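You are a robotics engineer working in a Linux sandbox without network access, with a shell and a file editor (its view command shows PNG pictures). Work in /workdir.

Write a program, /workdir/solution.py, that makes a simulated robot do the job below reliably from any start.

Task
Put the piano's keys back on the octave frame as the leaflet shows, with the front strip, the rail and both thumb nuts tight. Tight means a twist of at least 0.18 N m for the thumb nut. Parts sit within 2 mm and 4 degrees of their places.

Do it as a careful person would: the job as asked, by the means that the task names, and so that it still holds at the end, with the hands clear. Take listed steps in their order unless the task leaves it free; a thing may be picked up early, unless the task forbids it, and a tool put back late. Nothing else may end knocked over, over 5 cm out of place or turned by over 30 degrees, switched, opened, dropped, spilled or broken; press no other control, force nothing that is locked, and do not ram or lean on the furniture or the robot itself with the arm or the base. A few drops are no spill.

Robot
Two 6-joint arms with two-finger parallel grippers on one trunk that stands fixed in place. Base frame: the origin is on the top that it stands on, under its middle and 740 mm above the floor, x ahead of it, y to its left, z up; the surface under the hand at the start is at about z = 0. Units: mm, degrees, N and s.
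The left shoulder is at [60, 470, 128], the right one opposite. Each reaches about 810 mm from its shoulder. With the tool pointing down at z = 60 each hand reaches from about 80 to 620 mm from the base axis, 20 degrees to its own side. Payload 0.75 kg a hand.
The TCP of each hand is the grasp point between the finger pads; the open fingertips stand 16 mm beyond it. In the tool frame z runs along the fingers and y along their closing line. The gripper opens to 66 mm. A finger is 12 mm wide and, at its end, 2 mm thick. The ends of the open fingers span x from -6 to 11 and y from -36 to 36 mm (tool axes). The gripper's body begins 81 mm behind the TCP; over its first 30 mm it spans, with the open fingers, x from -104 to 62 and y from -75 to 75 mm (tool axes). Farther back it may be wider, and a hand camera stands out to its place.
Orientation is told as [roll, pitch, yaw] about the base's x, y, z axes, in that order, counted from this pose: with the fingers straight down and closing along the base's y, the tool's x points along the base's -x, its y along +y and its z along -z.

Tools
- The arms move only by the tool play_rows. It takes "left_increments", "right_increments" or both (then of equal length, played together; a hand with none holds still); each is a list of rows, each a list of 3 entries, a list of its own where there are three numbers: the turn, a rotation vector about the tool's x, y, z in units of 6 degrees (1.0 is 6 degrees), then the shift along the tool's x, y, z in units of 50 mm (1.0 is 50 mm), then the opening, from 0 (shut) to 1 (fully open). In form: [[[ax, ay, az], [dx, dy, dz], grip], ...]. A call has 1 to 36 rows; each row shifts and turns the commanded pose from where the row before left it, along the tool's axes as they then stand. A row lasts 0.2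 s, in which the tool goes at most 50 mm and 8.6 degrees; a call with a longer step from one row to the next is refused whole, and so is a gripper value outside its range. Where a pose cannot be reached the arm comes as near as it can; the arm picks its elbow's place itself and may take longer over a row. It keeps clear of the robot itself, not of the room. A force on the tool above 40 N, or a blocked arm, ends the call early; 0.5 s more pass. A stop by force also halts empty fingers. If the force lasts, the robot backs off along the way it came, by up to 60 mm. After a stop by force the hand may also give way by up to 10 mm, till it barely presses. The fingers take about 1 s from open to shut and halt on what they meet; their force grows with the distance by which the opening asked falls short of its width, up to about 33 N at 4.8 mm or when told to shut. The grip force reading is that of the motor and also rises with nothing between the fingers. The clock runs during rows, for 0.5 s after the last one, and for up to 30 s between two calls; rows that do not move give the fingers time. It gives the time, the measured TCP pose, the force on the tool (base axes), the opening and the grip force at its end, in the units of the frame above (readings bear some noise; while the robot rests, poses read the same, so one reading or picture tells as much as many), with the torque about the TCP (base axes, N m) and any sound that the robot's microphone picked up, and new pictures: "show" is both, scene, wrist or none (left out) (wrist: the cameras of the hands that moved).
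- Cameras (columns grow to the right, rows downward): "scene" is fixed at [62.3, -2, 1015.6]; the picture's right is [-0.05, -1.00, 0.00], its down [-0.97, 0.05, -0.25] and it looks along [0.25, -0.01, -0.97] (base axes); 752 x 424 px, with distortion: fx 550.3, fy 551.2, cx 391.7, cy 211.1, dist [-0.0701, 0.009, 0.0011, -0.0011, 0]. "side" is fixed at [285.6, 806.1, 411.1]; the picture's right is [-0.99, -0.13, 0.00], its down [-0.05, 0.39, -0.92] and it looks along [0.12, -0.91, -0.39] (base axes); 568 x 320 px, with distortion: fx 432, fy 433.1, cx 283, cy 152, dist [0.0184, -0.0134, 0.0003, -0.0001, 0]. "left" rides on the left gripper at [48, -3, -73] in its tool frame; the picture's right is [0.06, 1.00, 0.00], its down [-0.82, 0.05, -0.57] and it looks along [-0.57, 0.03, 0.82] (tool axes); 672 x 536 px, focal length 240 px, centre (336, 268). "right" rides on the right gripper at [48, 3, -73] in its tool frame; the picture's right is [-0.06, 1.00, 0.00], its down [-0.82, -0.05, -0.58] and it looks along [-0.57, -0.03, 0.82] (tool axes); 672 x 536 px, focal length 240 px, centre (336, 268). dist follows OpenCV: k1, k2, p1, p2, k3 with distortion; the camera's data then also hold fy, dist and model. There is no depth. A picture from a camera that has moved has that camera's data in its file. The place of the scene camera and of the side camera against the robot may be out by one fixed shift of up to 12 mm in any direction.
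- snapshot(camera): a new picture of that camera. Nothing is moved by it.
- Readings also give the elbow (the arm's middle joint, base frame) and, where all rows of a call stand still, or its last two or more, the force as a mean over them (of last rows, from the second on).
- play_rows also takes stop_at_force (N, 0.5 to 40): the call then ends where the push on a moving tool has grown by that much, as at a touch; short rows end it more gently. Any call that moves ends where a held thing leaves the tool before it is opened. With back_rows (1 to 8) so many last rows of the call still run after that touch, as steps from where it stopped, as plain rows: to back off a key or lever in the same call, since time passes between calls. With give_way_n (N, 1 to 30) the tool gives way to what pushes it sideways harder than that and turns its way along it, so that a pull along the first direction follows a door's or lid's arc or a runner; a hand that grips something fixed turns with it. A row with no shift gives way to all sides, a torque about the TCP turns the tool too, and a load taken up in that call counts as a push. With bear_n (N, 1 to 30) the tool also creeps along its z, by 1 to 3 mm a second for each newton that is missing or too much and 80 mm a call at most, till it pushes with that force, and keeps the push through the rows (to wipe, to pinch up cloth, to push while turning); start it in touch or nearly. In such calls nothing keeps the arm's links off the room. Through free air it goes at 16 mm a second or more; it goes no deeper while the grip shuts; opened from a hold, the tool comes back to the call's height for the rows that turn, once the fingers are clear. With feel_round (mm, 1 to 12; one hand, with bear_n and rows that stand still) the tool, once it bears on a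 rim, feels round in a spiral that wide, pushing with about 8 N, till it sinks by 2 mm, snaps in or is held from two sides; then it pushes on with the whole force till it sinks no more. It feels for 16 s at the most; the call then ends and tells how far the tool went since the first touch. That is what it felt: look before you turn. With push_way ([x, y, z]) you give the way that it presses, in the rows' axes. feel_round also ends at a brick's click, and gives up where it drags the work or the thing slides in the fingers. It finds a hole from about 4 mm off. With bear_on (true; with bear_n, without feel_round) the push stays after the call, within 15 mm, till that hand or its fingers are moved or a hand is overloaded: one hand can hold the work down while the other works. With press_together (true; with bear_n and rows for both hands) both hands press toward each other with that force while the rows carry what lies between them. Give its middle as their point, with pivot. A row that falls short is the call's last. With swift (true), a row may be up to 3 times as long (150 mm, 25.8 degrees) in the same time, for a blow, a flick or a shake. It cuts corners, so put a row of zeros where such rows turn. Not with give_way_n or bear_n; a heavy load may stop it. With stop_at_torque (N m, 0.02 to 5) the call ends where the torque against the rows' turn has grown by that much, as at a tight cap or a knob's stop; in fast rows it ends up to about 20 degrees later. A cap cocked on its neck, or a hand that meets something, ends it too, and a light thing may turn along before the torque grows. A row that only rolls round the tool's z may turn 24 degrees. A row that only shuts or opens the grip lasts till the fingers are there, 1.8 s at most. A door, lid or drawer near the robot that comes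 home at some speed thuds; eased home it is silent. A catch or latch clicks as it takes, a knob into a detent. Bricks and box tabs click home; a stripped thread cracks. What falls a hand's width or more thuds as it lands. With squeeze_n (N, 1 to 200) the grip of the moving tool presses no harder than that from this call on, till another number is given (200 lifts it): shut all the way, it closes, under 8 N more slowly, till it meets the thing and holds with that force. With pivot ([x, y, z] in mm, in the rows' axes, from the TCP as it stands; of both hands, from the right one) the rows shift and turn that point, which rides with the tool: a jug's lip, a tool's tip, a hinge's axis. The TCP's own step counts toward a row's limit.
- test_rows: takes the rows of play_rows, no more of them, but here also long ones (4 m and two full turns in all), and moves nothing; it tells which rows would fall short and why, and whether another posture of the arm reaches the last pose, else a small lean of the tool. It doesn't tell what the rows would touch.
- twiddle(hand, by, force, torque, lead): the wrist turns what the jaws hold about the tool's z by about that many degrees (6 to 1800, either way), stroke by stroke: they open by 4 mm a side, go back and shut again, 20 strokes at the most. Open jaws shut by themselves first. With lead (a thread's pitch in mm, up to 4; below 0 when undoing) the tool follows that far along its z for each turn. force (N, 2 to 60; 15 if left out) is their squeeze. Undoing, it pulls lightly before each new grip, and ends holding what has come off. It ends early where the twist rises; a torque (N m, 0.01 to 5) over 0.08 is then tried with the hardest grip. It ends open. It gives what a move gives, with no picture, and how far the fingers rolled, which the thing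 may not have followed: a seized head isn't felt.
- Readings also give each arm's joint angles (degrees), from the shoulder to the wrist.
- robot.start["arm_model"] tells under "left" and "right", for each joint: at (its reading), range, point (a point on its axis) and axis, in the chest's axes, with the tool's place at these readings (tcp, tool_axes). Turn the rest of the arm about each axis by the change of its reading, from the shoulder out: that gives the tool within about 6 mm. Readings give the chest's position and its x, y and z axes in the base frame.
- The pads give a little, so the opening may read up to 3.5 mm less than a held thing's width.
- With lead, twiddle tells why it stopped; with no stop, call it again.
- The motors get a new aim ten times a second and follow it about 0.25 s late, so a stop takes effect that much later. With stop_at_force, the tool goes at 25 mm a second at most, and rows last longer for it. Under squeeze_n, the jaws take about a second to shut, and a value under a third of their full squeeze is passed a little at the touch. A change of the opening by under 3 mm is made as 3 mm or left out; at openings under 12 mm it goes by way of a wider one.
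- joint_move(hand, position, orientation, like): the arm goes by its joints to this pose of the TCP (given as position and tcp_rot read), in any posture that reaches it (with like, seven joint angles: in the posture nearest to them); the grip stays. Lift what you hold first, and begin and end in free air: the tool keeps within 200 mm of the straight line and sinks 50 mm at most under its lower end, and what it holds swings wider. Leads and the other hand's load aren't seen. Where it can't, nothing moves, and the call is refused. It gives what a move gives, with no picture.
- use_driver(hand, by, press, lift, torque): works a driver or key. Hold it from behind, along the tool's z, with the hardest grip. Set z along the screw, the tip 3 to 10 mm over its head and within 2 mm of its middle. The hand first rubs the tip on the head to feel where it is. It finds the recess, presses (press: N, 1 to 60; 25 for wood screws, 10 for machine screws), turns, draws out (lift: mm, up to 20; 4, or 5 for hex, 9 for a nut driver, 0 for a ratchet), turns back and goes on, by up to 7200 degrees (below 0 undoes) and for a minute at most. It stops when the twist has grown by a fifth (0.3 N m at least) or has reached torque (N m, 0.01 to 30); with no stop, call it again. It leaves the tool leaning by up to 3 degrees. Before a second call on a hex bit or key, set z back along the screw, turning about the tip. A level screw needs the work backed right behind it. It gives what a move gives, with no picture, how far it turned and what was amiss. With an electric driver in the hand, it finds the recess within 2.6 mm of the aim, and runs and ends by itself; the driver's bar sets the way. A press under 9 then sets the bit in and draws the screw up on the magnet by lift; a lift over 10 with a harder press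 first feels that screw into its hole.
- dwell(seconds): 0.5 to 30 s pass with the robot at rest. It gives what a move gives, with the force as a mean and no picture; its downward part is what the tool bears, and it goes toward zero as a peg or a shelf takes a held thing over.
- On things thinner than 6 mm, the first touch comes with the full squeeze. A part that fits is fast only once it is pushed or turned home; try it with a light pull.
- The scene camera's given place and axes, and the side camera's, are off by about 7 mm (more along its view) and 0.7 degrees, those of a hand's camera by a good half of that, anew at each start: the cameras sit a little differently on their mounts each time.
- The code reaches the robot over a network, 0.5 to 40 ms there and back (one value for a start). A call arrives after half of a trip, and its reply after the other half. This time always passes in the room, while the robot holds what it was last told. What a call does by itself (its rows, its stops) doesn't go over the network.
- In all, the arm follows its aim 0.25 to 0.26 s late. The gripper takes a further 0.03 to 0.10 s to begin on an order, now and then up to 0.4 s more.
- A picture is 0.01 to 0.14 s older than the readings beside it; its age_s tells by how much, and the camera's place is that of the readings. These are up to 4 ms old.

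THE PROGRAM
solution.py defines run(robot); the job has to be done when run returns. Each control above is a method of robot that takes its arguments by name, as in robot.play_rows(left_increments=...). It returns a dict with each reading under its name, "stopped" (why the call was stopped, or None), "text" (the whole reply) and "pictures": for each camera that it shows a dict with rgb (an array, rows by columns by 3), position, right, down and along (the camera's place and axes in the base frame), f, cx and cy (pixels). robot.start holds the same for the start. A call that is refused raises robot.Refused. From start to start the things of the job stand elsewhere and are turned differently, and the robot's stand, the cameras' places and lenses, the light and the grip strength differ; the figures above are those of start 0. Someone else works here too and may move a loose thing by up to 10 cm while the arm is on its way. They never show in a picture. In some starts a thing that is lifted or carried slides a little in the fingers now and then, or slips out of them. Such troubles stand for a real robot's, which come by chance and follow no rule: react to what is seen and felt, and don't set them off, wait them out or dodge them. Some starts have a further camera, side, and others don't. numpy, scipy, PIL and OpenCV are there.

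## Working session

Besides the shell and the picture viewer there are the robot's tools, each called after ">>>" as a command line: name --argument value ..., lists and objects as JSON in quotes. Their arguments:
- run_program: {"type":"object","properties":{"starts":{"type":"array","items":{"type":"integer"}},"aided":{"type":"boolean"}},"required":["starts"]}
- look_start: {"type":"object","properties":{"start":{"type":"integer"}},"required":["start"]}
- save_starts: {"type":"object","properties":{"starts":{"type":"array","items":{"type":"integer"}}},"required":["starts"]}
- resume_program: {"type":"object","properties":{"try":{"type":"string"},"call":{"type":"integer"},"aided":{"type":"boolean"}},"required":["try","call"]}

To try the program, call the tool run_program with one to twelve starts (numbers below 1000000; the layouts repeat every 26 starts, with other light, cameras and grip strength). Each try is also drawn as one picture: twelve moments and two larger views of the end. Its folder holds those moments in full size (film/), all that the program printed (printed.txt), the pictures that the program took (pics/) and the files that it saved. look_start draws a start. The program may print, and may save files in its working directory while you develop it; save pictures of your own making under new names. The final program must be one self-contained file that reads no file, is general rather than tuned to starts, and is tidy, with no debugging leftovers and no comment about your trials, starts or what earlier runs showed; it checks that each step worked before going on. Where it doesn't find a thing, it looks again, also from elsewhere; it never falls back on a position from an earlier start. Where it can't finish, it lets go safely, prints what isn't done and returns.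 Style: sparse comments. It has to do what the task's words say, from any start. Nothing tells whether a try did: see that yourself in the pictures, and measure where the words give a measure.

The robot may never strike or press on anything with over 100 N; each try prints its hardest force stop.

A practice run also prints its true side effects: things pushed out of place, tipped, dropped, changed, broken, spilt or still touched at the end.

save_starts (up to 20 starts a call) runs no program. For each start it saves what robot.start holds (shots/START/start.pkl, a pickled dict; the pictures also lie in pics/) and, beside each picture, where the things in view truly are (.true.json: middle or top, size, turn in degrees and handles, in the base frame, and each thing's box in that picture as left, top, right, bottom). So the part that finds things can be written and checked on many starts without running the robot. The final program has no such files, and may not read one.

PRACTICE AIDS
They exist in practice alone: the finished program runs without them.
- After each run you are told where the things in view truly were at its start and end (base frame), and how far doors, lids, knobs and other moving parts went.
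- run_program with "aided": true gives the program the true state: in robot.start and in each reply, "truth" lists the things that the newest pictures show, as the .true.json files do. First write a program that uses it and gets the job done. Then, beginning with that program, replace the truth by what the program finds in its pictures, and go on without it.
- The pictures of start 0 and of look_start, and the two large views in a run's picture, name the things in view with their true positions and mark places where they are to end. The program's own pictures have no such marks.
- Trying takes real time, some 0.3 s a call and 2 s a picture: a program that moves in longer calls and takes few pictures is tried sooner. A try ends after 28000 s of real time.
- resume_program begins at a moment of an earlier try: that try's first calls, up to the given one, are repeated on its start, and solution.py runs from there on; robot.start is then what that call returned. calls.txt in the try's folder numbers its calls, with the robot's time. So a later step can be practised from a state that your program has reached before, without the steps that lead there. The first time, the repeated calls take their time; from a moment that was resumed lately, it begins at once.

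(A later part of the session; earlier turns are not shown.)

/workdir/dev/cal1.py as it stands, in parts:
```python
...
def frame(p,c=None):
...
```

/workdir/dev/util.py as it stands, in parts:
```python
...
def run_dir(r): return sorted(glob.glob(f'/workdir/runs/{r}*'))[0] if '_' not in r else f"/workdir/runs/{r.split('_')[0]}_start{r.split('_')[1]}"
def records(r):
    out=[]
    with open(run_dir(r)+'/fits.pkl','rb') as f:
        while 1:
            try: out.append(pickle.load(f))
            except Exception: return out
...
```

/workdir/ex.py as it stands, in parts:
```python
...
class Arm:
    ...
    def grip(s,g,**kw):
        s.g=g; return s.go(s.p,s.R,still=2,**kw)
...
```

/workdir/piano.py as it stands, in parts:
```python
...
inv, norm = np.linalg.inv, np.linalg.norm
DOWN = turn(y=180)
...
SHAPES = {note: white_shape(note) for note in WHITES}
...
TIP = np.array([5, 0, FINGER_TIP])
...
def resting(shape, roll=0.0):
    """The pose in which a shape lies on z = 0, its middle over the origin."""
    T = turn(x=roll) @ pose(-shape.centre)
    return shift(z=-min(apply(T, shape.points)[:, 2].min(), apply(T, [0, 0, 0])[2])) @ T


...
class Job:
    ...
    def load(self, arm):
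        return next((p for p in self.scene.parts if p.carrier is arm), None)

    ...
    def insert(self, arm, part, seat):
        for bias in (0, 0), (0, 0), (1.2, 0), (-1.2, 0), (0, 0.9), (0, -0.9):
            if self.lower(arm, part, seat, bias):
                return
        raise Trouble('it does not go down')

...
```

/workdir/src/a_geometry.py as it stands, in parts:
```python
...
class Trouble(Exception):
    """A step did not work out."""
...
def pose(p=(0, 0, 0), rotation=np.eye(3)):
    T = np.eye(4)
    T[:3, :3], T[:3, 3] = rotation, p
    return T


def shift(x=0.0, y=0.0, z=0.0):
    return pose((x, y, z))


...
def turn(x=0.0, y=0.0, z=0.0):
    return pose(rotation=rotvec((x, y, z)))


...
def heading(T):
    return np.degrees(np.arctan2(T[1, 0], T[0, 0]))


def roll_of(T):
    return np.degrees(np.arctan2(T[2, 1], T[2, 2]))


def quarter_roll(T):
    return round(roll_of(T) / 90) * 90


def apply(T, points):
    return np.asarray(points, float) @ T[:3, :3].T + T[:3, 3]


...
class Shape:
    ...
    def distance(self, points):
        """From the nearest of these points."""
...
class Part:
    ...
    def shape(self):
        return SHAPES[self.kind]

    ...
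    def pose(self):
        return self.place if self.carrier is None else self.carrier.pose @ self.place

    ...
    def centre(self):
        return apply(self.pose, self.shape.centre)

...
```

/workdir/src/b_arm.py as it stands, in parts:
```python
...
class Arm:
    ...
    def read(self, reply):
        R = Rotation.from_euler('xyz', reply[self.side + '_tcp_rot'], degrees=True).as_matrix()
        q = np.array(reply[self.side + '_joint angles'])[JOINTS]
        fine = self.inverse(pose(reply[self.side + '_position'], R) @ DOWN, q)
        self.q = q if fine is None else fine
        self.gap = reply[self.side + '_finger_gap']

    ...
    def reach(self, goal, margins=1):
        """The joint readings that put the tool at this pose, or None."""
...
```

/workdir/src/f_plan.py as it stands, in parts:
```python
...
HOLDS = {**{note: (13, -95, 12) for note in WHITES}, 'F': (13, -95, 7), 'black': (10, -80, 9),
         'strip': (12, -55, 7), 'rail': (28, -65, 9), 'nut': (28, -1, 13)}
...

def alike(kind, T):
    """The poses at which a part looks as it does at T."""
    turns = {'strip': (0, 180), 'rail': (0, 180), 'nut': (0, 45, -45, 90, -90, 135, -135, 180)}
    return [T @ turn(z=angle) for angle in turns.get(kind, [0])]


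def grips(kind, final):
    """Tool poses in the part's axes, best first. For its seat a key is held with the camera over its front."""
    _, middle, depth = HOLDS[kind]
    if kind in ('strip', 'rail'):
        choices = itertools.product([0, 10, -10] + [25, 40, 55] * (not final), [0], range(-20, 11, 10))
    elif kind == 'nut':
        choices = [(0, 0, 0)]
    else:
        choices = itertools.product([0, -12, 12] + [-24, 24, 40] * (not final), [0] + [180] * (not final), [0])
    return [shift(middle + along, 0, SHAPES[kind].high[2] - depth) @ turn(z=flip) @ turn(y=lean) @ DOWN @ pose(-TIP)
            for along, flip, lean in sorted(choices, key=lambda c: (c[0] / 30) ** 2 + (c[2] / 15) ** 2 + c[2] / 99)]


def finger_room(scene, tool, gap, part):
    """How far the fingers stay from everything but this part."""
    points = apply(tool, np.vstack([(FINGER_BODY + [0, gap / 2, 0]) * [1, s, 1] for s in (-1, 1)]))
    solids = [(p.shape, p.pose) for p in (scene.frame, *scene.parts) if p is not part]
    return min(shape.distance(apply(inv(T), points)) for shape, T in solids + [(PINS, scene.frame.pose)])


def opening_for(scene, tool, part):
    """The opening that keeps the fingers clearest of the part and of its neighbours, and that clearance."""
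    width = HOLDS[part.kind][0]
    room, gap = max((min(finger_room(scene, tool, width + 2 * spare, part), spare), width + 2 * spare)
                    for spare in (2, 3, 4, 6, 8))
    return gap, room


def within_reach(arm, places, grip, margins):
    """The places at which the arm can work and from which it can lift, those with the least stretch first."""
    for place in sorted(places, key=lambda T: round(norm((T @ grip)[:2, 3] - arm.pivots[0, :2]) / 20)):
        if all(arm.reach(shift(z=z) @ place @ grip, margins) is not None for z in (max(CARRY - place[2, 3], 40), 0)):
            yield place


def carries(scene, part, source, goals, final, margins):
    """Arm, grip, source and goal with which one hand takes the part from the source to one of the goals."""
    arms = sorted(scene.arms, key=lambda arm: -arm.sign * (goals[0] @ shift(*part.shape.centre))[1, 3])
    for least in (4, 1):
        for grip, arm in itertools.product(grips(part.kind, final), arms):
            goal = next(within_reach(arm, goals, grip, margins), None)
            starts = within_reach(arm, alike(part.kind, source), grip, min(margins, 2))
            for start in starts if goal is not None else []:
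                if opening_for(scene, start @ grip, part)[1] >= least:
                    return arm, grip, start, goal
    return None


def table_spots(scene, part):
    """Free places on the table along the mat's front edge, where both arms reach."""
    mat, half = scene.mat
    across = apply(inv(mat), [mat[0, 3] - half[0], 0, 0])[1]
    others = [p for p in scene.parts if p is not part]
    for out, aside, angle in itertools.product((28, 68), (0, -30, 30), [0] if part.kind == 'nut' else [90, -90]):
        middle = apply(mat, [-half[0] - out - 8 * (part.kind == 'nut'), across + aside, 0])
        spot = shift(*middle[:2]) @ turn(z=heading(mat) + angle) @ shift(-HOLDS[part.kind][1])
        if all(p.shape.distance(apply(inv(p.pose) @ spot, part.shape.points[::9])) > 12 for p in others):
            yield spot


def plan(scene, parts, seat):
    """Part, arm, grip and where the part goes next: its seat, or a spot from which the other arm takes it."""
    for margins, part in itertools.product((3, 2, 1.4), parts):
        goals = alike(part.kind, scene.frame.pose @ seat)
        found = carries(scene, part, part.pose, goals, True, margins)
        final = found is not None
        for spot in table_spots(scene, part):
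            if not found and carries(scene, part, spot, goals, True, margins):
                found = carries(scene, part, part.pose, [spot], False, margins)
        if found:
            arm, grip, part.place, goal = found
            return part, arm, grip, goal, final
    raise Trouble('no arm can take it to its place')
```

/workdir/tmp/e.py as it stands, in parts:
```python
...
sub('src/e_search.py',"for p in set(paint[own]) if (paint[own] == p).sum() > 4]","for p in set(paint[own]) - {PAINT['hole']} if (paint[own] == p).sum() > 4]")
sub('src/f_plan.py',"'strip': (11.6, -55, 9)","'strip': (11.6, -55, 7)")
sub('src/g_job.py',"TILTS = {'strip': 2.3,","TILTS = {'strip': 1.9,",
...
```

```bash
cd /workdir; cat dev/wrap.py; cat dev/full.py; cat dev/drop1.py; cat dev/fake.py; cat dev/fall.py; cat dev/lg.sh; ls runs | tail -30
```

```text
"""dev wrapper: logs everything to log.txt, dumps the scene before/after each fit, prints little"""
import sys,pickle,time,traceback,builtins,re;sys.path.insert(0,'/workdir')
import piano
from piano import *
np.set_printoptions(precision=1,suppress=True,linewidth=220,floatmode='fixed')
class Log:
    f=None;calls=0;t=0;fits=None;brief=''
def log(*a):
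    print(f'[{Log.calls}]',*a,file=Log.f,flush=True)
class Proxy:
    def __init__(s,r): s._r=r;s.start=r.start;s.Refused=r.Refused
    def __getattr__(s,n):
        def f(**k):
            Log.calls+=1;o=getattr(s._r,n)(**k);Log.t=o.get('t',Log.t)
            if n=='play_rows':
                side='left' if 'left_increments' in k else 'right'
                extra=[l for l in o['text'].split('\n') if not re.match(r't:|left_|right_|chest|stops so far|(left|right) joints allow|$',l)]
                if (o['stopped'] or extra) and 'torque grew' not in str(o['stopped']): log('  !!',o['stopped'],extra)
                Log.force=np.array(o[side+'_force']);Log.grip=o[side+'_gripper_force']
                if 'stop_at_torque' in k: Log.torque=o[side+'_torque'][2]
            elif n!='snapshot': log(n,k,o['stopped'],[l for l in o['text'].split('\n') if not re.match(r'left_|right_|chest',l)],o.get(k.get('hand','')+'_position'),o.get(k.get('hand','')+'_force'))
            return o
        return f
def state(sc,extra=()):
    ps=list(sc.parts)+[p for p in extra if p not in sc.parts and p is not sc.frame]
    car=lambda p: None if p.carrier is None else 'frame' if p.carrier is sc.frame else p.carrier.side
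    return dict(frame=sc.frame.place.copy(),mat=sc.mat,green=sc.green[::50].copy(),doubt=sc.doubt.copy(),n=len(sc.parts),parts=[(p.kind,p.place.copy(),car(p)) for p in ps],
        arms=[{k:copy.copy(v) for k,v in vars(a).items() if k!='robot'} for a in sc.arms]),ps
def install_hooks():
    fit0=Scene.fit
    def fit(sc,view,free=None,things=None,frame_shift=(0,0,0),**k):
        k['frame_shift']=frame_shift
        s,ps=state(sc,things or ());t=time.time();m=fit0(sc,view,free,things,**k)
        if k.get('learn',True):
            idx=lambda p: -1 if p is sc.frame else ps.index(p)
            pickle.dump(dict(call=Log.calls,side=view.arm.side,before=s,after=state(sc,things or ())[0],free={idx(p):v for p,v in (free or {}).items()},things=things and [idx(p) for p in things],k=k,match={idx(p):v for p,v in m.items()}),Log.fits);Log.fits.flush()
            main=[p for p in ps if p.carrier is view.arm or p in (free or {})]
            Log.last=f"fr {m.get(sc.frame,0):.2f} "+' '.join(f'{p.kind} {m.get(p,0):.2f}'+(f' hand {apply(inv(p.place),TIP)} {angles(p.place@DOWN)}' if p.carrier is view.arm else '') for p in main)
            if not any(p.carrier is view.arm for p in main) or free: log(' fit',view.arm.side[0],Log.last,view.arm.pose[:3,3],'off',view.arm.offset,'F',sc.frame.pose[:2,3],round(heading(sc.frame.pose),1),f'{time.time()-t:.1f}s')
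        return m
    Scene.fit=fit
    play0=Arm.play
    def play(a,aims,*x,**k):
        q0,c0=a.q.copy(),a.command.copy()
        try: return play0(a,aims,*x,**k)
        finally: pickle.dump((Log.calls,a.side,q0,c0,np.array(aims),a.q.copy(),a.lag.copy(),a.offset.copy(),a.gap,Log.force),Log.moves);Log.moves.flush()
    Arm.play=play
    def note(job,part,*a): log('  ',part.kind,*[str(np.round(x,2) if isinstance(x,float) else x).replace('\n','') for x in a],'|',Log.last,'fz',Log.force[2])
    Job.note=note
    roll0=Arm.roll
    def roll(a,angle,*x,**k):
        q=a.q[5];o=roll0(a,angle,*x,**k)
        if k: log('   roll',angle,k,'turned',round(a.sign*(q-a.q[5])),o[-200:][16:70],'gap',a.gap,'tq',Log.torque,'grip',Log.grip)
        return o
    Arm.roll=roll
    def trace(name,tag):
        f0=getattr(Job,name)
        def f(job,*a,**k):
            log(name,*[getattr(x,'side',None) or getattr(x,'kind',None) or (x if isinstance(x,(str,tuple)) else '') for x in a],f't={Log.t:.0f}');Log.brief+=tag
            try: return f0(job,*a,**k)
            except Trouble as e:
                if not getattr(e,'seen',0): e.seen=1;log('TROUBLE in',name,e);Log.brief+=f'<{Log.calls}:{str(e)[:14]+str(e)[44:64] if len(str(e))>44 else e}>'
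                raise
        setattr(Job,name,f)
    for n,t in dict(survey='s',pick='p',put_down='d',lower='L',tighten='T',check='c',press='P',install=' ').items():
        if hasattr(Job,n): trace(n,t)
    i0=Job.install
    def install(job,*a,**k):
        pickle.dump((Log.calls,state(job.scene)[0],job.busy and job.busy.side),open(f'state_{Log.calls}.pkl','wb'))
        Log.brief+='|'+str(a[0]);return i0(job,*a,**k)
    Job.install=install
def restore(sc,s):
    for a,d in zip(sc.arms,s['arms']): vars(a).update(copy.deepcopy(d))
    sc.frame.place,sc.mat,sc.doubt=s['frame'].copy(),s['mat'],s['doubt'].copy();ps=[];sc.green=s.get('green',sc.green)
    for k,T,c in s['parts']:
        p=Part(k,T.copy());p.carrier={None:None,'frame':sc.frame,'left':sc.arms[0],'right':sc.arms[1]}[c];ps.append(p)
    sc.parts=ps[:s['n']];return ps
def resumed(robot,run,call):
    d='/workdir/runs/'+run;now=robot.start;robot.start=pickle.load(open(d+'/start.pkl','rb'));pickle.dump(robot.start,open('start.pkl','wb'))
    job=Job(robot);Log.calls,s,busy=pickle.load(open(f'{d}/state_{call}.pkl','rb'));restore(job.scene,s)
    job.busy=next((a for a in job.arms if a.side==busy),None);return job
def resumed_fit(robot,run,call):
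    d='/workdir/runs/'+run;robot.start=pickle.load(open(d+'/start.pkl','rb'));pickle.dump(robot.start,open('start.pkl','wb'))
    job=Job(robot);f=open(d+'/fits.pkl','rb');rec=None
    while 1:
        try: r=pickle.load(f)
        except Exception: break
        if r['call']==call: rec=r
    restore(job.scene,rec['after']);Log.calls=call;Log.force=np.zeros(3)
    job.busy=next(a for a in job.arms if a.side==rec['side']);return job
def main(robot,body=None):
    Log.f=open('log.txt','w');Log.fits=open('fits.pkl','wb');Log.moves=open('moves.pkl','wb');install_hooks();t=time.time()
    pickle.dump({k:v for k,v in robot.start.items()},open('start.pkl','wb'))
    piano.print=lambda *a: log('PRINT',*a)
    try: (body or piano.run)(Proxy(robot))
    except Exception: log(traceback.format_exc());print(traceback.format_exc()[-150:])
    print(Log.brief,f'calls {Log.calls} t {Log.t:.0f} real {time.time()-t:.0f}')
import sys,os;sys.path.insert(0,'/workdir/dev')
from wrap import *
def run(robot): main(robot)
import sys,os;sys.path.insert(0,'/workdir/dev')
from wrap import *
def zone(job):
    a=job.arms[0];robot=job.robot;out=[]
    for r in (130,150,170,190):
        for az in (-30,10):
            p=a.pivots[0,:2]+r*np.array([np.cos(np.radians(az)),np.sin(np.radians(az))])
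            job.travel(a,shift(*(a.pivots[0,:2]+260*np.array([np.cos(np.radians(az)),np.sin(np.radians(az))])),130)@DOWN)
            for yaw in range(-180,180,45):
                T=shift(*p,32)@turn(z=yaw)@DOWN;q=a.reach(T)
                if q is None: log('zone',r,az,yaw,'no ik');continue
                c=a.forward(a.command)[0];j=a.command.copy();rows=[]
                for q1 in (j+np.r_[0,0,0,0,0,(q[5]-j[5])/2],np.r_[j[:5],q[5]],a.reach(shift(z=60)@T) if a.reach(shift(z=60)@T) is not None else q,q):
                    U=a.forward(q1)[0];s=inv(c)@U;rows.append([(angles(s)/6).tolist(),(s[:3,3]/50).tolist(),.7]);c=U
                o=robot._r.test_rows(left_increments=rows);log('zone',r,az,yaw,q,o['text'][:300].replace('\n',' '))
def body(robot):
    job=Job(robot);job.prepare();rng=np.random.default_rng(int(abs(robot.start['left_position'][0])*10))
    if rng.random()<.25: zone(job)
    send0=Arm.send;D=dict(k=None)
    def send(a,rows,**how):
        if D['k']:
            k=D['k'];D['k']=None;a.opening=(a.gap+14)/66
            rows=[r if i<k-1 else [r[0],r[1],a.opening] for i,r in enumerate(rows[:k+1])]
            o=send0(a,rows,**how);a.command=a.q.copy();raise Trouble('dropped')
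        return send0(a,rows,**how)
    Arm.send=send
    S=seats();order=list(rng.permutation(len(S)))+[12,14,15]
    for i in order:
        name,kind,seat=S[i];sc=job.scene
        loose=[p for p in sc.parts if p.kind==kind and p.carrier is None]
        if not loose: continue
        try:
            part,arm,grip,goal,final=plan(sc,[loose[rng.integers(len(loose))]],seat)
            job.pick(arm,part,grip);c=part.centre;k=D['k']=int(rng.integers(3,7))
            try: job.travel(arm,shift(z=40)@goal@inv(part.place))
            except Trouble: pass
            sc.parts.remove(part);n=len(sc.parts)
            job.survey(*next(job.search_places()))
            log('DROP',kind,k,c,'found',[(p.kind,p.centre) for p in sc.parts[n:]],'side',arm.side)
            pickle.dump((Log.calls,state(sc)[0],job.busy.side),open(f'state_{Log.calls}.pkl','wb'))
            Log.brief+=f'|{kind}'+('' if any(p.kind==kind for p in sc.parts[n:]) else f'?{Log.calls}')
        except Trouble as e:
            log('FAILED',kind,e);D['k']=None
            try: job.free_hand()
            except Trouble: pass
    job.go(job.busy,PARKED);Log.brief=re.sub(r'<[^>]*>|[sp](?=[sp|<])','',Log.brief)
def run(robot): main(robot,body)
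"""offline stand-in robot for smoke tests: python dev/fake.py START [maxcalls] [fault=call ...]"""
from util import *
import shutil,importlib.util
class Refused(Exception): pass
class Done(BaseException): pass
RGB=np.array(list(PAINTS.values()))[:,:3]
class Fake:
    Refused=Refused
    def __init__(s,sid,faults={},limit=9999):
        sid%=26;s.start=pickle.load(open(f'/workdir/shots/{sid}/start.pkl','rb'));s.faults=faults;s.n=0;s.limit=limit
        s.arms={k:Arm(s,k) for k in('left','right')};sc=s.sc=Scene(list(s.arms.values()))
        th=truth_parts(json.load(open(f'/workdir/shots/{sid}/pics/000_scene.true.json'))['things']);F=sc.frame.place=th[0].pose;sc.parts=th[1:]
        for y in(300,235):
            if sc.missing('nut') and not any(p.kind=='nut' and abs((inv(F)@p.pose)[1,3]-y)<25 for p in sc.parts): sc.parts.append(Part('nut',F@shift(-107,y,12)))
        for p in sc.parts:
            if p.kind=='rail': p.place[2,3]=12
        sc.mat=F@shift(38),np.array([165,388]);s.cmd={k:a.pose for k,a in s.arms.items()}
    def reply(s,**k):
        o=dict(stopped=None,text='',t=s.n,pictures={});s.n+=1
        if s.n>s.limit: raise Done
        for n,a in s.arms.items():
            T=a.pose;o[n+'_position']=list(T[:3,3]);o[n+'_tcp_rot']=list(Rotation.from_matrix((T@DOWN)[:3,:3]).as_euler('xyz',degrees=True))
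            o[n+'_joint angles']=list(np.insert(a.q,2,0));o[n+'_finger_gap']=a.gap;o[n+'_force']=o[n+'_torque']=[0,0,0];o[n+'_gripper_force']=0
        return {**o,**k}
    def held(s,a): return next((p for p in s.sc.parts if p.carrier is a),None)
    def drop(s,p,roll=0):
        p.attach(None);F=s.sc.frame
        for _,k,seat in seats():
            for T in alike(k,seat):
                d=inv(F.pose@T)@p.pose
                if k==p.kind and norm(d[:2,3])<2.5 and d[2,3]<20 and (k=='nut' or norm(angles(d))<3):
                    p.carrier=F;p.place=shift(z=max(d[2,3],0)*(k=='nut'))@T;return
        c=p.centre;p.place=shift(c[0],c[1],12*s.sc.on_mat(c[None])[0])@turn(z=heading(p.pose))@resting(p.shape,roll)
    def fingers(s,a,g):
        p=s.held(a);w=lambda p:HOLDS[p.kind][0]-1
        if p and g>w(p): s.drop(p);p=None
        if not p and g<a.gap:
            pts=apply(a.pose,[(4,y,14) for y in np.linspace(-a.gap/2,a.gap/2,15)])
            p=next((p for p in s.sc.parts if g<w(p) and p.shape.distance(apply(inv(p.pose),pts))==0),None)
            if p: p.attach(a);p.place[1,3]=0
        a.gap=max(g,w(p)) if p else g
    def play_rows(s,left_increments=None,right_increments=None,**k):
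        n='left' if left_increments else 'right';a=s.arms[n];rows=left_increments or right_increments
        assert 1<=len(rows)<=36;json.dumps(rows);json.dumps(k)
        for r,d,g in rows:
            assert norm(d)<=1.001 and 0<=g<=1 and (norm(r)*6<=8.6 or norm(r[:2])<1e-6 and abs(r[2])<=4),(r,d,g)
            s.cmd[n]=s.cmd[n]@pose(np.array(d)*50,rotvec(np.array(r)*6));a.q=a.inverse(s.cmd[n],a.q)
        s.fingers(a,g*66);p=s.held(a)
        if 'stop_at_torque' in k and p:
            h=(inv(s.sc.frame.pose)@p.pose)[2,3]-RAIL_TOP;d=min(h,sum(r[0][2] for r in rows)/60);p.place=shift(z=d)@p.place
            if d==h: return s.reply(stopped='the torque grew')
        for f,c in list(s.faults.items()):
            if s.n>=c:
                p=s.held(a);loose=[p for p in s.sc.parts if p.carrier is None]
                if f[:4] in('drop','side'):
                    if not p: continue
                    s.drop(p,90*(f[:4]=='side'));a.gap=0
                elif f=='slide':
                    if not p: continue
                    p.place=turn(y=6)@shift(3,0,3)@p.place
                elif f=='frame': s.sc.frame.place=shift(-20,-12)@s.sc.frame.place@turn(z=4)
                elif f=='move':
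                    p=min(loose,key=lambda p:norm(p.centre-a.pose[:3,3]));p.place=shift(-70,15)@p.place
                elif f=='stop': del s.faults[f];return s.reply(stopped='force')
                print('fault',f,s.n);del s.faults[f]
        return s.reply()
    def twiddle(s,hand,by,lead=0,**k):
        a=s.arms[hand];s.fingers(a,0);p=s.held(a);h=(inv(s.sc.frame.pose)@p.pose)[2,3]-69;d=min(h,by/360)
        s.cmd[hand]=s.cmd[hand]@shift(z=d);a.q=a.inverse(s.cmd[hand],a.q);s.fingers(a,35)
        return s.reply(stopped='the twist rose' if d==h else None)
    def dwell(s,**k): return s.reply()
    def snapshot(s,camera):
        a=s.arms[camera];T=a.pose@a.mount;pic=dict(s.start['pictures'][camera]);pic.update(position=T[:3,3],right=T[:3,0],down=T[:3,1],along=T[:3,2])
        v=View(a,pic);uv=np.mgrid[:536,:672][::-1].reshape(2,-1).T*1.0;eye=T[:3,3];rays=v.rays(uv)
        depth,paint,_=s.sc.cast(v,uv,[])
        for t in s.sc.things_for(v):
            b,z=v.project(apply(t.pose,t.shape.points[::7]));b=b[z>5]
            if not len(b): continue
            k=np.flatnonzero(((uv>b.min(0)-12)&(uv<b.max(0)+12)).all(1));d,p=t.shape.cast(t.pose,eye,rays[k]);m=d<depth[k];depth[k[m]],paint[k[m]]=d[m],p[m]
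        im=RGB[paint].reshape(536,672,3).astype('u1')
        for g in(-1,1):
            F=np.array([(-36,12,-70),(-36,8.5,-50),(-6,1.6,-1),(0.1,-0.1,15.2),(10.1,0.2,16.2),(15,14.5,-12),(18,23.4,-29.5),(25,23.4,-40),(25,300,-40),(-36,300,-70)])
            cv2.fillPoly(im,[np.round(v.project((F+[0,a.gap/2,0])*[1,g,1],a.mount)[0]*8).astype(np.int32)],(55,55,58),cv2.LINE_AA,3)
        pic['rgb']=im;return s.reply(pictures={camera:pic})
if __name__=='__main__':
    sid=int(sys.argv[1]);d=f'/workdir/tmp/fake_start{sid}';shutil.rmtree(d,True);os.makedirs(d);os.chdir(d)
    r=Fake(sid,{a.split('=')[0]:int(a.split('=')[1]) for a in sys.argv[3:]},int(sys.argv[2]))
    sp=importlib.util.spec_from_file_location('sol','/workdir/solution.py');m=importlib.util.module_from_spec(sp);sp.loader.exec_module(m)
    try: m.run(r)
    except Done: print(wrap.Log.brief,'(cut)')
    print('seated',sum(p.carrier is r.sc.frame for p in r.sc.parts),'calls',r.n)
from util import *
import re
def cases():
    out=[]
    for f in sorted(glob.glob('/workdir/runs/030_*/log.txt')):
        for l in open(f):
            m=re.match(r"\[(\d+)\] DROP (\w+) (\d) .* found (.*) side",l)
            if m: out.append((f.split('/')[-2].replace('start',''),int(m[1]),m[2],f"'{m[2]}'" in m[4]))
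    return out
_R={}
def load(r,c):
    if r not in _R: _R[r]=records(r)
    rec=[x for x in _R[r] if x['call']==c][0];sc,v,ps=rebuild(r,rec,'after');return sc,v,rec
def explained(scene, view):
    uv = np.mgrid[:view.size[0]:2, :view.size[1]:2].reshape(2, -1).T
    uv = uv[view.shows(uv)]
    depth, paint, _ = scene.cast(view, uv, scene.things_for(view))
    colours, rays = view.log[uv[:, 1], uv[:, 0]], view.rays(uv)
    before = resemblance(colours, paint)
    def gain(part):
        box = view.project(apply(part.pose, part.shape.points[::9]))[0]
        k = np.flatnonzero(((uv > box.min(0) - 3) & (uv < box.max(0) + 3)).all(1))
        d, p = part.shape.cast(part.pose, view.T[:3, 3], rays[k])
        seen = d < depth[k]
        after=resemblance(colours[k[seen]], p[seen])
        return (after - before[k[seen]]).sum(), seen.sum(), after.sum()
    return gain
def search(sc,v,kind):
    gain=explained(sc,v);shape=SHAPES[kind];seeds=[];things=sc.things_for(v);rest=v.without(things)
    for roll in range(0,360,45):
        R=resting(shape,roll)
        for ground,vv in ((12,rest),(12,v),(32,v),(54,v)):
            for T in proposals(vv,[(shape,R)],ground,np.arange(0,360,4),6,220):
                p=Part(kind,T@R);seeds.append((gain(p),p,roll,ground))
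    seeds.sort(key=lambda s:-s[0][0]);out=[]
    for g,p,roll,ground in seeds[:12]:
        s0=wrap.state(sc)[0];ps=sc.parts
        m=sc.fit(v,{p:FALLEN},things+[p],rough=False,learn=False).get(p,0)
        out.append((m,gain(p),p,roll,ground,g))
    return out
if __name__=='__main__':
    C=[c for c in cases() if not c[3]];ims=[]
    for r,c,kind,ok in C[int(sys.argv[1]):int(sys.argv[2])]:
        sc,v,rec=load(r,c);t=time.time();sc.enough=.4;out=search(sc,v,kind)
        out.sort(key=lambda o:-o[0]*o[1][0]);print(r,c,kind,f'{time.time()-t:.0f}s')
        for m,g,p,roll,ground,g0 in out[:3]:
            e=Rotation.from_matrix(p.pose[:3,:3]).as_euler('xyz',degrees=True);print(f'   m{m:.2f} g{g[0]:.0f}/{g[1]} a{g[2]/max(g[1],1):.2f} (seed {g0[0]:.0f} {roll} {ground})',p.centre.round(),e.round())
        if out: sc.parts.append(out[0][2])
        u=v.project(out[0][2].centre[None])[0][0] if out else (336,150)
        im=cv2.resize(cv2.imread(picfile(r,c)),None,fx=1.5,fy=1.5,interpolation=cv2.INTER_CUBIC)
        if out:
            pts,sl,own,sh,(uv,n,pa,pb)=sc.edges(v,sc.things_for(v))
            for q in uv[own==own.max()]: cv2.circle(im,tuple(np.round((q+.5)*12-4).astype(int)),7,(255,0,255),-1,cv2.LINE_AA,3)
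        x=int(np.clip(u[0]*1.5-150,0,708));im=im[:440,x:x+300].copy();cv2.putText(im,f'{r[4:]}:{c} {kind}',(5,430),0,.6,(0,255,255),2);ims.append(im)
    sheet(ims,5,f'/workdir/tmp/f{sys.argv[1]}.jpg')
#!/bin/sh
# lg.sh run_start from to [width]
grep -v "joints allow" /workdir/runs/$(echo $1 | sed 's/_/_start/')/log.txt | awk -F'[][]' -v a=$2 -v b=$3 '/^\[/ && $2>=a && $2<=b' | sed 's/ off \[[^]]*\]//; s/  */ /g; s/\[ /[/g' | cut -c1-${4:-170}
027_start202
027_start204
027_start205
027_start207
027_start215
027_start219
027_start222
027_start226
028_start301
028_start303
028_start306
028_start308
028_start310
028_start313
028_start315
028_start318
028_start320
028_start322
028_start324
028_start326
029_start422
029_start426
030_start0
030_start1
030_start10
030_start13
030_start26
030_start27
030_start3
030_start9
```

View /workdir/start0/pics/000_scene.png

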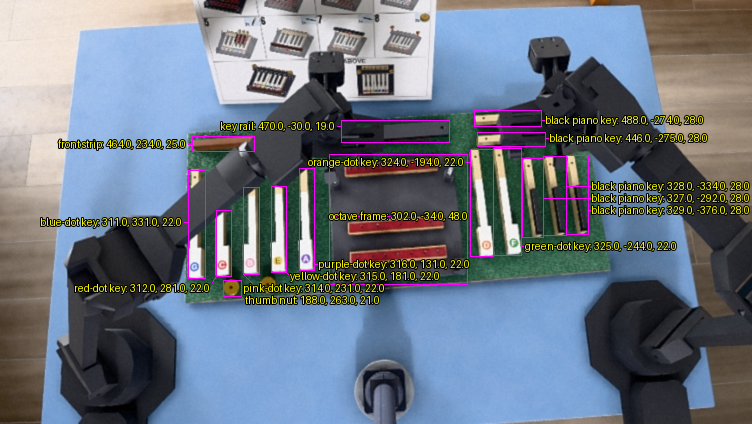

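```bash
cd /workdir; cp -r src tmp/src_2025; cat dev/t21.py; cat dev/util.py; python - <<'P'
import json
for s in range(26):
    th=json.load(open(f'shots/{s}/pics/000_scene.true.json'))['things']
    print(s,[(t['name'],[round(x) for x in t.get('centre',t.get('middle',t.get('top',[0,0,0])))]) for t in th if not any(k in t['name'] for k in('key','nut','rail','strip'))])
P
```

```text
from util import *
st=pickle.load(open('shots/0/start.pkl','rb'));arms=[Arm(types.SimpleNamespace(start=st),s) for s in('left','right')]
for th,z in((45,150),(90,200)):
  for x in (250,330):
    for a in arms[:1]:
        for flip in(0,180):
            for back in (0,70):
                T=shift(x,0,z)@turn(x=-a.sign*th)@turn(z=flip)@DOWN@shift(z=-back);print(th,x,flip,back,T[:3,2],a.inverse(T,EASY_POSTURE),a.reach(T,3) is not None)
import sys,pickle,glob,types,json,time;sys.path.insert(0,'/workdir')
import piano
from piano import *
np.set_printoptions(precision=2,suppress=True,linewidth=200)
DOT=dict(zip(['red','orange','yellow','green','blue','purple','pink'],'CDEFGAB'))
def truth_parts(things):
    out=[]
    for t in things:
        n=t['name'];T=pose([*t['centre'][:2],12])@turn(z=t['yaw']+90)
        if n=='octave frame': T[2,3]=0;k='frame'
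        elif 'dot' in n: k=DOT[n.split('-')[0]];T=T@shift(85.5,-HEAD_Y[k])
        else: k={'black piano key':'black','key rail':'rail','front strip':'strip','thumb nut':'nut'}[n]
        if k=='black': T=T@shift(59.2)
        if k in('rail','strip'): T=T@turn(z=90)
        out.append(Part(k,T))
    return out
def draw(scene,v,S=1.5,things=None):
    im=(np.exp(v.log)-25)[...,::-1].clip(0,255);im[~v.clear]=im[~v.clear]*.8+[0,0,40];im=cv2.resize(im.astype('u1'),None,fx=S,fy=S,interpolation=cv2.INTER_CUBIC)
    pts,sl,own,sh,(uv,n,pa,pb)=scene.edges(v,things or scene.things_for(v))
    if len(uv):
        d,w=v.find_edges(uv,n,pa,pb,2)
        for p,ok in zip(uv,(abs(d)*sh**.7<1)&(w>.1)): cv2.circle(im,tuple(np.round((p+.5)*S*8-4).astype(int)),7,(255,255,0) if ok else (255,0,255),-1,cv2.LINE_AA,3)
    return im
def sheet(ims,cols,f='/workdir/tmp/a.jpg'):
    ims=list(ims)
    while len(ims)%cols: ims.append(ims[0]*0)
    cv2.imwrite(f,np.vstack([np.hstack(ims[i:i+cols]) for i in range(0,len(ims),cols)]),[1,88])
sys.path.insert(0,'/workdir/dev')
import wrap,os
def run_dir(r): return sorted(glob.glob(f'/workdir/runs/{r}*'))[0] if '_' not in r else f"/workdir/runs/{r.split('_')[0]}_start{r.split('_')[1]}"
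def records(r):
    out=[]
    with open(run_dir(r)+'/fits.pkl','rb') as f:
        while 1:
            try: out.append(pickle.load(f))
            except Exception: return out
def picfile(r,call):
    d=run_dir(r);L=open(d+'/calls.txt').read().split('\n');snaps=[int(l.split()[0])-sum('test_rows' in x for x in L[:i]) for i,l in enumerate(L) if 'snapshot' in l]
    fs=sorted((f for f in glob.glob(d+'/pics/*.png') if '/000_' not in f),key=lambda f:int(f.split('/')[-1].split('_')[0]))
    return fs[len(fs)-len(snaps)+snaps.index(call)] if call in snaps else None
def picture(r,call,side):
    b=picfile(r,call)[:-4];p=json.load(open(b+'.json'));p['rgb']=cv2.imread(b+'.png')[...,::-1];return p
_st={}
def rebuild(r,rec,when='before'):
    if r not in _st: _st[r]=pickle.load(open(run_dir(r)+'/start.pkl','rb'))
    arms=[Arm(types.SimpleNamespace(start=_st[r]),s) for s in('left','right')];sc=Scene(arms);ps=wrap.restore(sc,rec[when])
    a=arms[rec['side']=='right'];v=View(a,picture(r,rec['call'],a.side));return sc,v,ps
def refit(sc,v,ps,rec,**k):
    g=lambda i: sc.frame if i<0 else ps[i]
    return sc.fit(v,{g(i):s for i,s in rec['free'].items()},rec['things'] and [g(i) for i in rec['things']],**{**rec['k'],**k})
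np.set_printoptions(precision=2,suppress=True,linewidth=200)
def moves(r):
    out=[]
    with open(run_dir(r)+'/moves.pkl','rb') as f:
        while 1:
            try: out.append(pickle.load(f))
            except Exception: return out
def arms_of(r):
    st=pickle.load(open(run_dir(r)+'/start.pkl','rb'));return {s:Arm(types.SimpleNamespace(start=st),s) for s in('left','right')}
0 [('octave frame', [302, -34, 48])]
1 [('octave frame', [302, -30, 48])]
2 [('octave frame', [303, -20, 48])]
3 [('octave frame', [311, 25, 48])]
4 [('octave frame', [289, 2, 48])]
5 [('octave frame', [299, -1, 48])]
6 [('octave frame', [289, -13, 48])]
7 [('octave frame', [290, 23, 48])]
8 [('octave frame', [300, -32, 48])]
9 [('octave frame', [301, -18, 48])]
10 [('octave frame', [294, 91, 48])]
11 [('octave frame', [288, -24, 48])]
12 [('octave frame', [298, -1, 48])]
13 [('octave frame', [266, 24, 48])]
14 [('octave frame', [299, -21, 48])]
15 [('octave frame', [300, 20, 48])]
16 [('octave frame', [279, 58, 48])]
17 [('octave frame', [287, -19, 48])]
18 [('octave frame', [299, -22, 48])]
19 [('octave frame', [293, 87, 48])]
20 [('octave frame', [297, 0, 48])]
21 [('octave frame', [310, -21, 48])]
22 [('octave frame', [293, -4, 48])]
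23 [('octave frame', [303, -12, 48])]
24 [('octave frame', [289, -1, 48])]
25 [('octave frame', [292, 12, 48])]
```

```bash
cd /workdir; python - <<'P'
import re
def sub(f,a,b,n=1):
    s=open(f).read();assert s.count(a)>=1,(f,a);open(f,'w').write(s.replace(a,b,n))
f='src/f_plan.py'
s=open(f).read()
i=s.index("def alike(");j=s.index("def finger_room(")
s=s[:i]+'''def alike(kind, T):
    """The poses at which a part looks as it does at T."""
    turns = {'strip': (0, 180), 'rail': (0, 180), 'nut': sorted(range(-150, 181, 30), key=abs)}
    return [T @ turn(z=angle) for angle in turns.get(kind, [0])]


def levelled(part):
    """The part's pose as upright fingers will square it up."""
    return pose(part.centre) @ turn(z=heading(part.pose)) @ turn(x=quarter_roll(part.pose)) @ pose(-part.shape.centre)


def grips(kind, final, roll=0):
    """Tool poses in the axes of a part with this roll, best first.
    For its seat a key is held with the camera over its front."""
    width, middle, depth = HOLDS[kind]
    height = SHAPES[kind].high[2]
    rise = (width if roll % 180 else height) / 2 - (7 if roll else depth)
    if kind in ('strip', 'rail'):
        choices = itertools.product([0, 10, -10] + [25, 40, 55] * (not final), [0], range(-20, 11, 10))
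    elif kind == 'nut':
        choices = [(0, 0, 0)]
    else:
        choices = itertools.product([0, -12, 12] + [-24, 24] * (not final), [0] + [180] * (not final), [0])
    return [shift(middle + along, 0, height / 2) @ turn(x=-roll) @ shift(z=rise)
            @ turn(z=flip) @ turn(y=lean) @ DOWN @ pose(-TIP)
            for along, flip, lean in sorted(choices, key=lambda c: (c[0] / 30) ** 2 + (c[2] / 15) ** 2 + c[2] / 99)]


def width_in(part, grip):
    return part.shape.high[2] if abs(grip[2, 1]) > 0.7 else HOLDS[part.kind][0]


'''+s[j:]
open(f,'w').write(s)
P
sed -n 1,200p src/f_plan.py | head -5; python - <<'P'
import sys;sys.path.insert(0,'/workdir/dev')
from util import *
for r in ('030_0','030_1','030_3','030_9','030_10','030_13','030_26','030_27'):
    d=run_dir(r);print(r,sorted(os.listdir(d))[:6], len(os.listdir(d+'/pics')))
    break
print(open(d+'/calls.txt').read()[:600])
P
df -h /workdir | tail -1
```

```text
# ---------------------------------------------------------------- grips and plans

CARRY = 100.0       # how high a carried part's underside, or an empty hand's tips, travel
FINGER_BODY = np.array([(x, y, FINGER_TIP - h) for h in (0, 3, 6, 9, 13, 18, 26, 36)
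                        for x in np.linspace(-0.4 * h, 10 + 0.17 * h, 4)
030_0 ['calls.txt', 'film', 'film.png', 'fits.pkl', 'log.txt', 'moves.pkl'] 166
1 2.8 s play_rows
2 6.7 s play_rows
3 6.8 s snapshot
4 10.3 s play_rows
5 10.4 s snapshot
6 18.5 s play_rows
7 18.5 s snapshot
8 23.1 s play_rows
9 23.1 s snapshot
10 27.6 s play_rows
11 30.5 s play_rows
12 30.6 s snapshot
13 34.2 s play_rows
14 34.2 s snapshot
15 40.3 s play_rows
16 40.3 s snapshot
17 44.5 s play_rows
18 44.5 s snapshot
19 47.7 s play_rows
20 50.0 s play_rows
21 50.1 s test_rows
22 50.1 s test_rows
23 50.1 s test_rows
24 50.1 s test_rows
25 50.2 s test_rows
26 50.2 s test_rows
27 50.2 s test_rows
28 50.3 s test_rows
29 53.0 s play_rows
30 53.0 s test_rows
31 53.1 s test_rows

/dev/vda        252G  7.9G   74G  10% /
```

```bash
cd /workdir; python - <<'P'
def sub(f,a,b,n=1):
    s=open(f).read();assert s.count(a)>=1,(f,a);open(f,'w').write(s.replace(a,b,n))
f='src/f_plan.py'
sub(f,'''    return pose(part.centre) @ turn(z=heading(part.pose)) @ turn(x=quarter_roll(part.pose)) @ pose(-part.shape.centre)
''','''    T, middle = part.pose, shift(z=part.shape.centre[2])
    return T @ middle @ turn(x=quarter_roll(T) - roll_of(T)) @ inv(middle)
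''')
s=open(f).read()
i=s.index("def opening_for(");j=s.index("def within_reach(")
s=s[:i]+'''def opening_for(scene, part, place, grip):
    """The opening that keeps the fingers clearest of the part and of its neighbours, and that clearance."""
    width = width_in(part, grip)
    room, gap = max((min(finger_room(scene, place @ grip, width + 2 * spare, part), spare), width + 2 * spare)
                    for spare in (2, 3, 4, 6, 8))
    return gap, room


'''+s[j:]
i=s.index("def carries(")
s=s[:i]+'''def carries(scene, part, source, goals, final, margins):
    """Arm, grip and goal with which one hand takes the part from the source to one of the goals,
    and which of its like poses the source is then taken to be."""
    arms = sorted(scene.arms, key=lambda arm: -arm.sign * (goals[0] @ shift(*part.shape.centre))[1, 3])
    for least in (4, 1) + (-3,) * (margins < 2):
        for grip, arm in itertools.product(grips(part.kind, final), arms):
            goal = next(within_reach(arm, goals, grip, margins), None)
            starts = within_reach(arm, alike(part.kind, source), grip, min(margins, 2))
            for start in starts if goal is not None else []:
                if opening_for(scene, part, start, grip)[1] >= least:
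                    return arm, grip, goal, start
    return None


def table_spots(scene, part, roll=0, asides=(0, -30, 30)):
    """Free places on the table along the mat's front edge, first where both arms reach."""
    mat, half = scene.mat
    across = apply(inv(mat), [mat[0, 3] - half[0], 0, 0])[1]
    others = [p for p in scene.parts if p is not part]
    lying = shift(part.shape.centre[0] - HOLDS[part.kind][1]) @ resting(part.shape, roll)
    for out, aside, angle in itertools.product((28, 68), asides, [0] if part.kind == 'nut' else [90, -90]):
        middle = apply(mat, [-half[0] - out - 8 * (part.kind == 'nut'), across + aside, 0])
        spot = shift(*middle[:2]) @ turn(z=heading(mat) + angle) @ lying
        if all(p.shape.distance(apply(inv(p.pose) @ spot, part.shape.points[::9])) > 12 for p in others):
            yield spot


def plan(scene, parts, seat):
    """Part, arm, grip and where the part goes next: its seat, or a spot from which the other arm takes it."""
    for margins, part in itertools.product((3, 2, 1.4), parts):
        goals, source = alike(part.kind, scene.frame.pose @ seat), levelled(part)
        found = carries(scene, part, source, goals, True, margins)
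        final = found is not None
        for spot in table_spots(scene, part):
            if not found and carries(scene, part, spot, goals, True, margins):
                found = carries(scene, part, source, [spot], False, margins)
        if found:
            arm, grip, goal, start = found
            part.place = part.place @ inv(source) @ start if part.kind != 'nut' else start
            return part, arm, grip, goal, final
    raise Trouble('no arm can take it to its place')


def plan_turning(scene, part):
    """For a tipped part: the arm and grip to lift it, the other arm and its upright grip, and where they meet."""
    roll, source = quarter_roll(part.pose), levelled(part)
    meetings = [shift(x, 0, 200) @ turn(z=angle) @ turn(x=roll / 2) @ shift(-HOLDS[part.kind][1])
                for x in (290, 330, 250) for angle in (0, 180)]
    for least, (giver, taker), grip in itertools.product(
            (4, 1, -3), itertools.permutations(scene.arms), grips(part.kind, False, roll)):
        if any(map(len, within_reach(giver, [source], grip, 2))) and opening_for(scene, part, source, grip)[1] >= least:
            for meeting, other in itertools.product(meetings, grips(part.kind, False)):
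                apart = abs(apply(grip, TIP)[0] - apply(other, TIP)[0])
                if (apart > 44 and giver.sign * (meeting @ grip)[1, 2] < 0
                        and all(arm.reach(meeting @ T @ shift(z=z), 2) is not None
                                for arm, T in ((giver, grip), (taker, other)) for z in (0, -90))):
                    return giver, grip, taker, other, meeting
    raise Trouble('no arm can turn it upright')
'''
open(f,'w').write(s)
P
python - <<'P'
import sys;sys.path.insert(0,'/workdir/dev')
from util import *
import re,collections
# offsets seen vs posture, to gauge what to expect at the meeting
for r in ('028_301','028_303','028_306'):
    R=records(r);o=np.array([x['after']['arms'][x['side']=='right']['offset'] for x in R]);s=np.array([x['side']=='right' for x in R])
    for k in (0,1): print(r,k,o[s==k].mean(0),o[s==k].std(0))
P
```

```text
028_301 0 [ 1.47  0.12  0.38 -3.43 -2.09  1.12] [0.27 0.18 0.26 0.14 0.17 0.26]
028_301 1 [-1.89 -0.31  0.23  4.44  0.40 -1.24] [0.15 0.20 0.34 0.15 0.23 0.17]
028_303 0 [ 0.55 -0.17  0.45 -1.79 -0.09  0.52] [0.21 0.11 0.20 0.14 0.24 0.17]
028_303 1 [ 0.01  0.14  0.06 -0.11  0.50  0.50] [0.10 0.15 0.20 0.07 0.14 0.10]
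028_306 0 [ 0.11  0.24  0.00 -0.38  0.37  2.73] [0.24 0.17 0.26 0.20 0.17 0.32]
028_306 1 [ 2.08  0.03  0.35 -4.31 -1.06 -3.77] [0.16 0.12 0.21 0.17 0.21 0.20]
```

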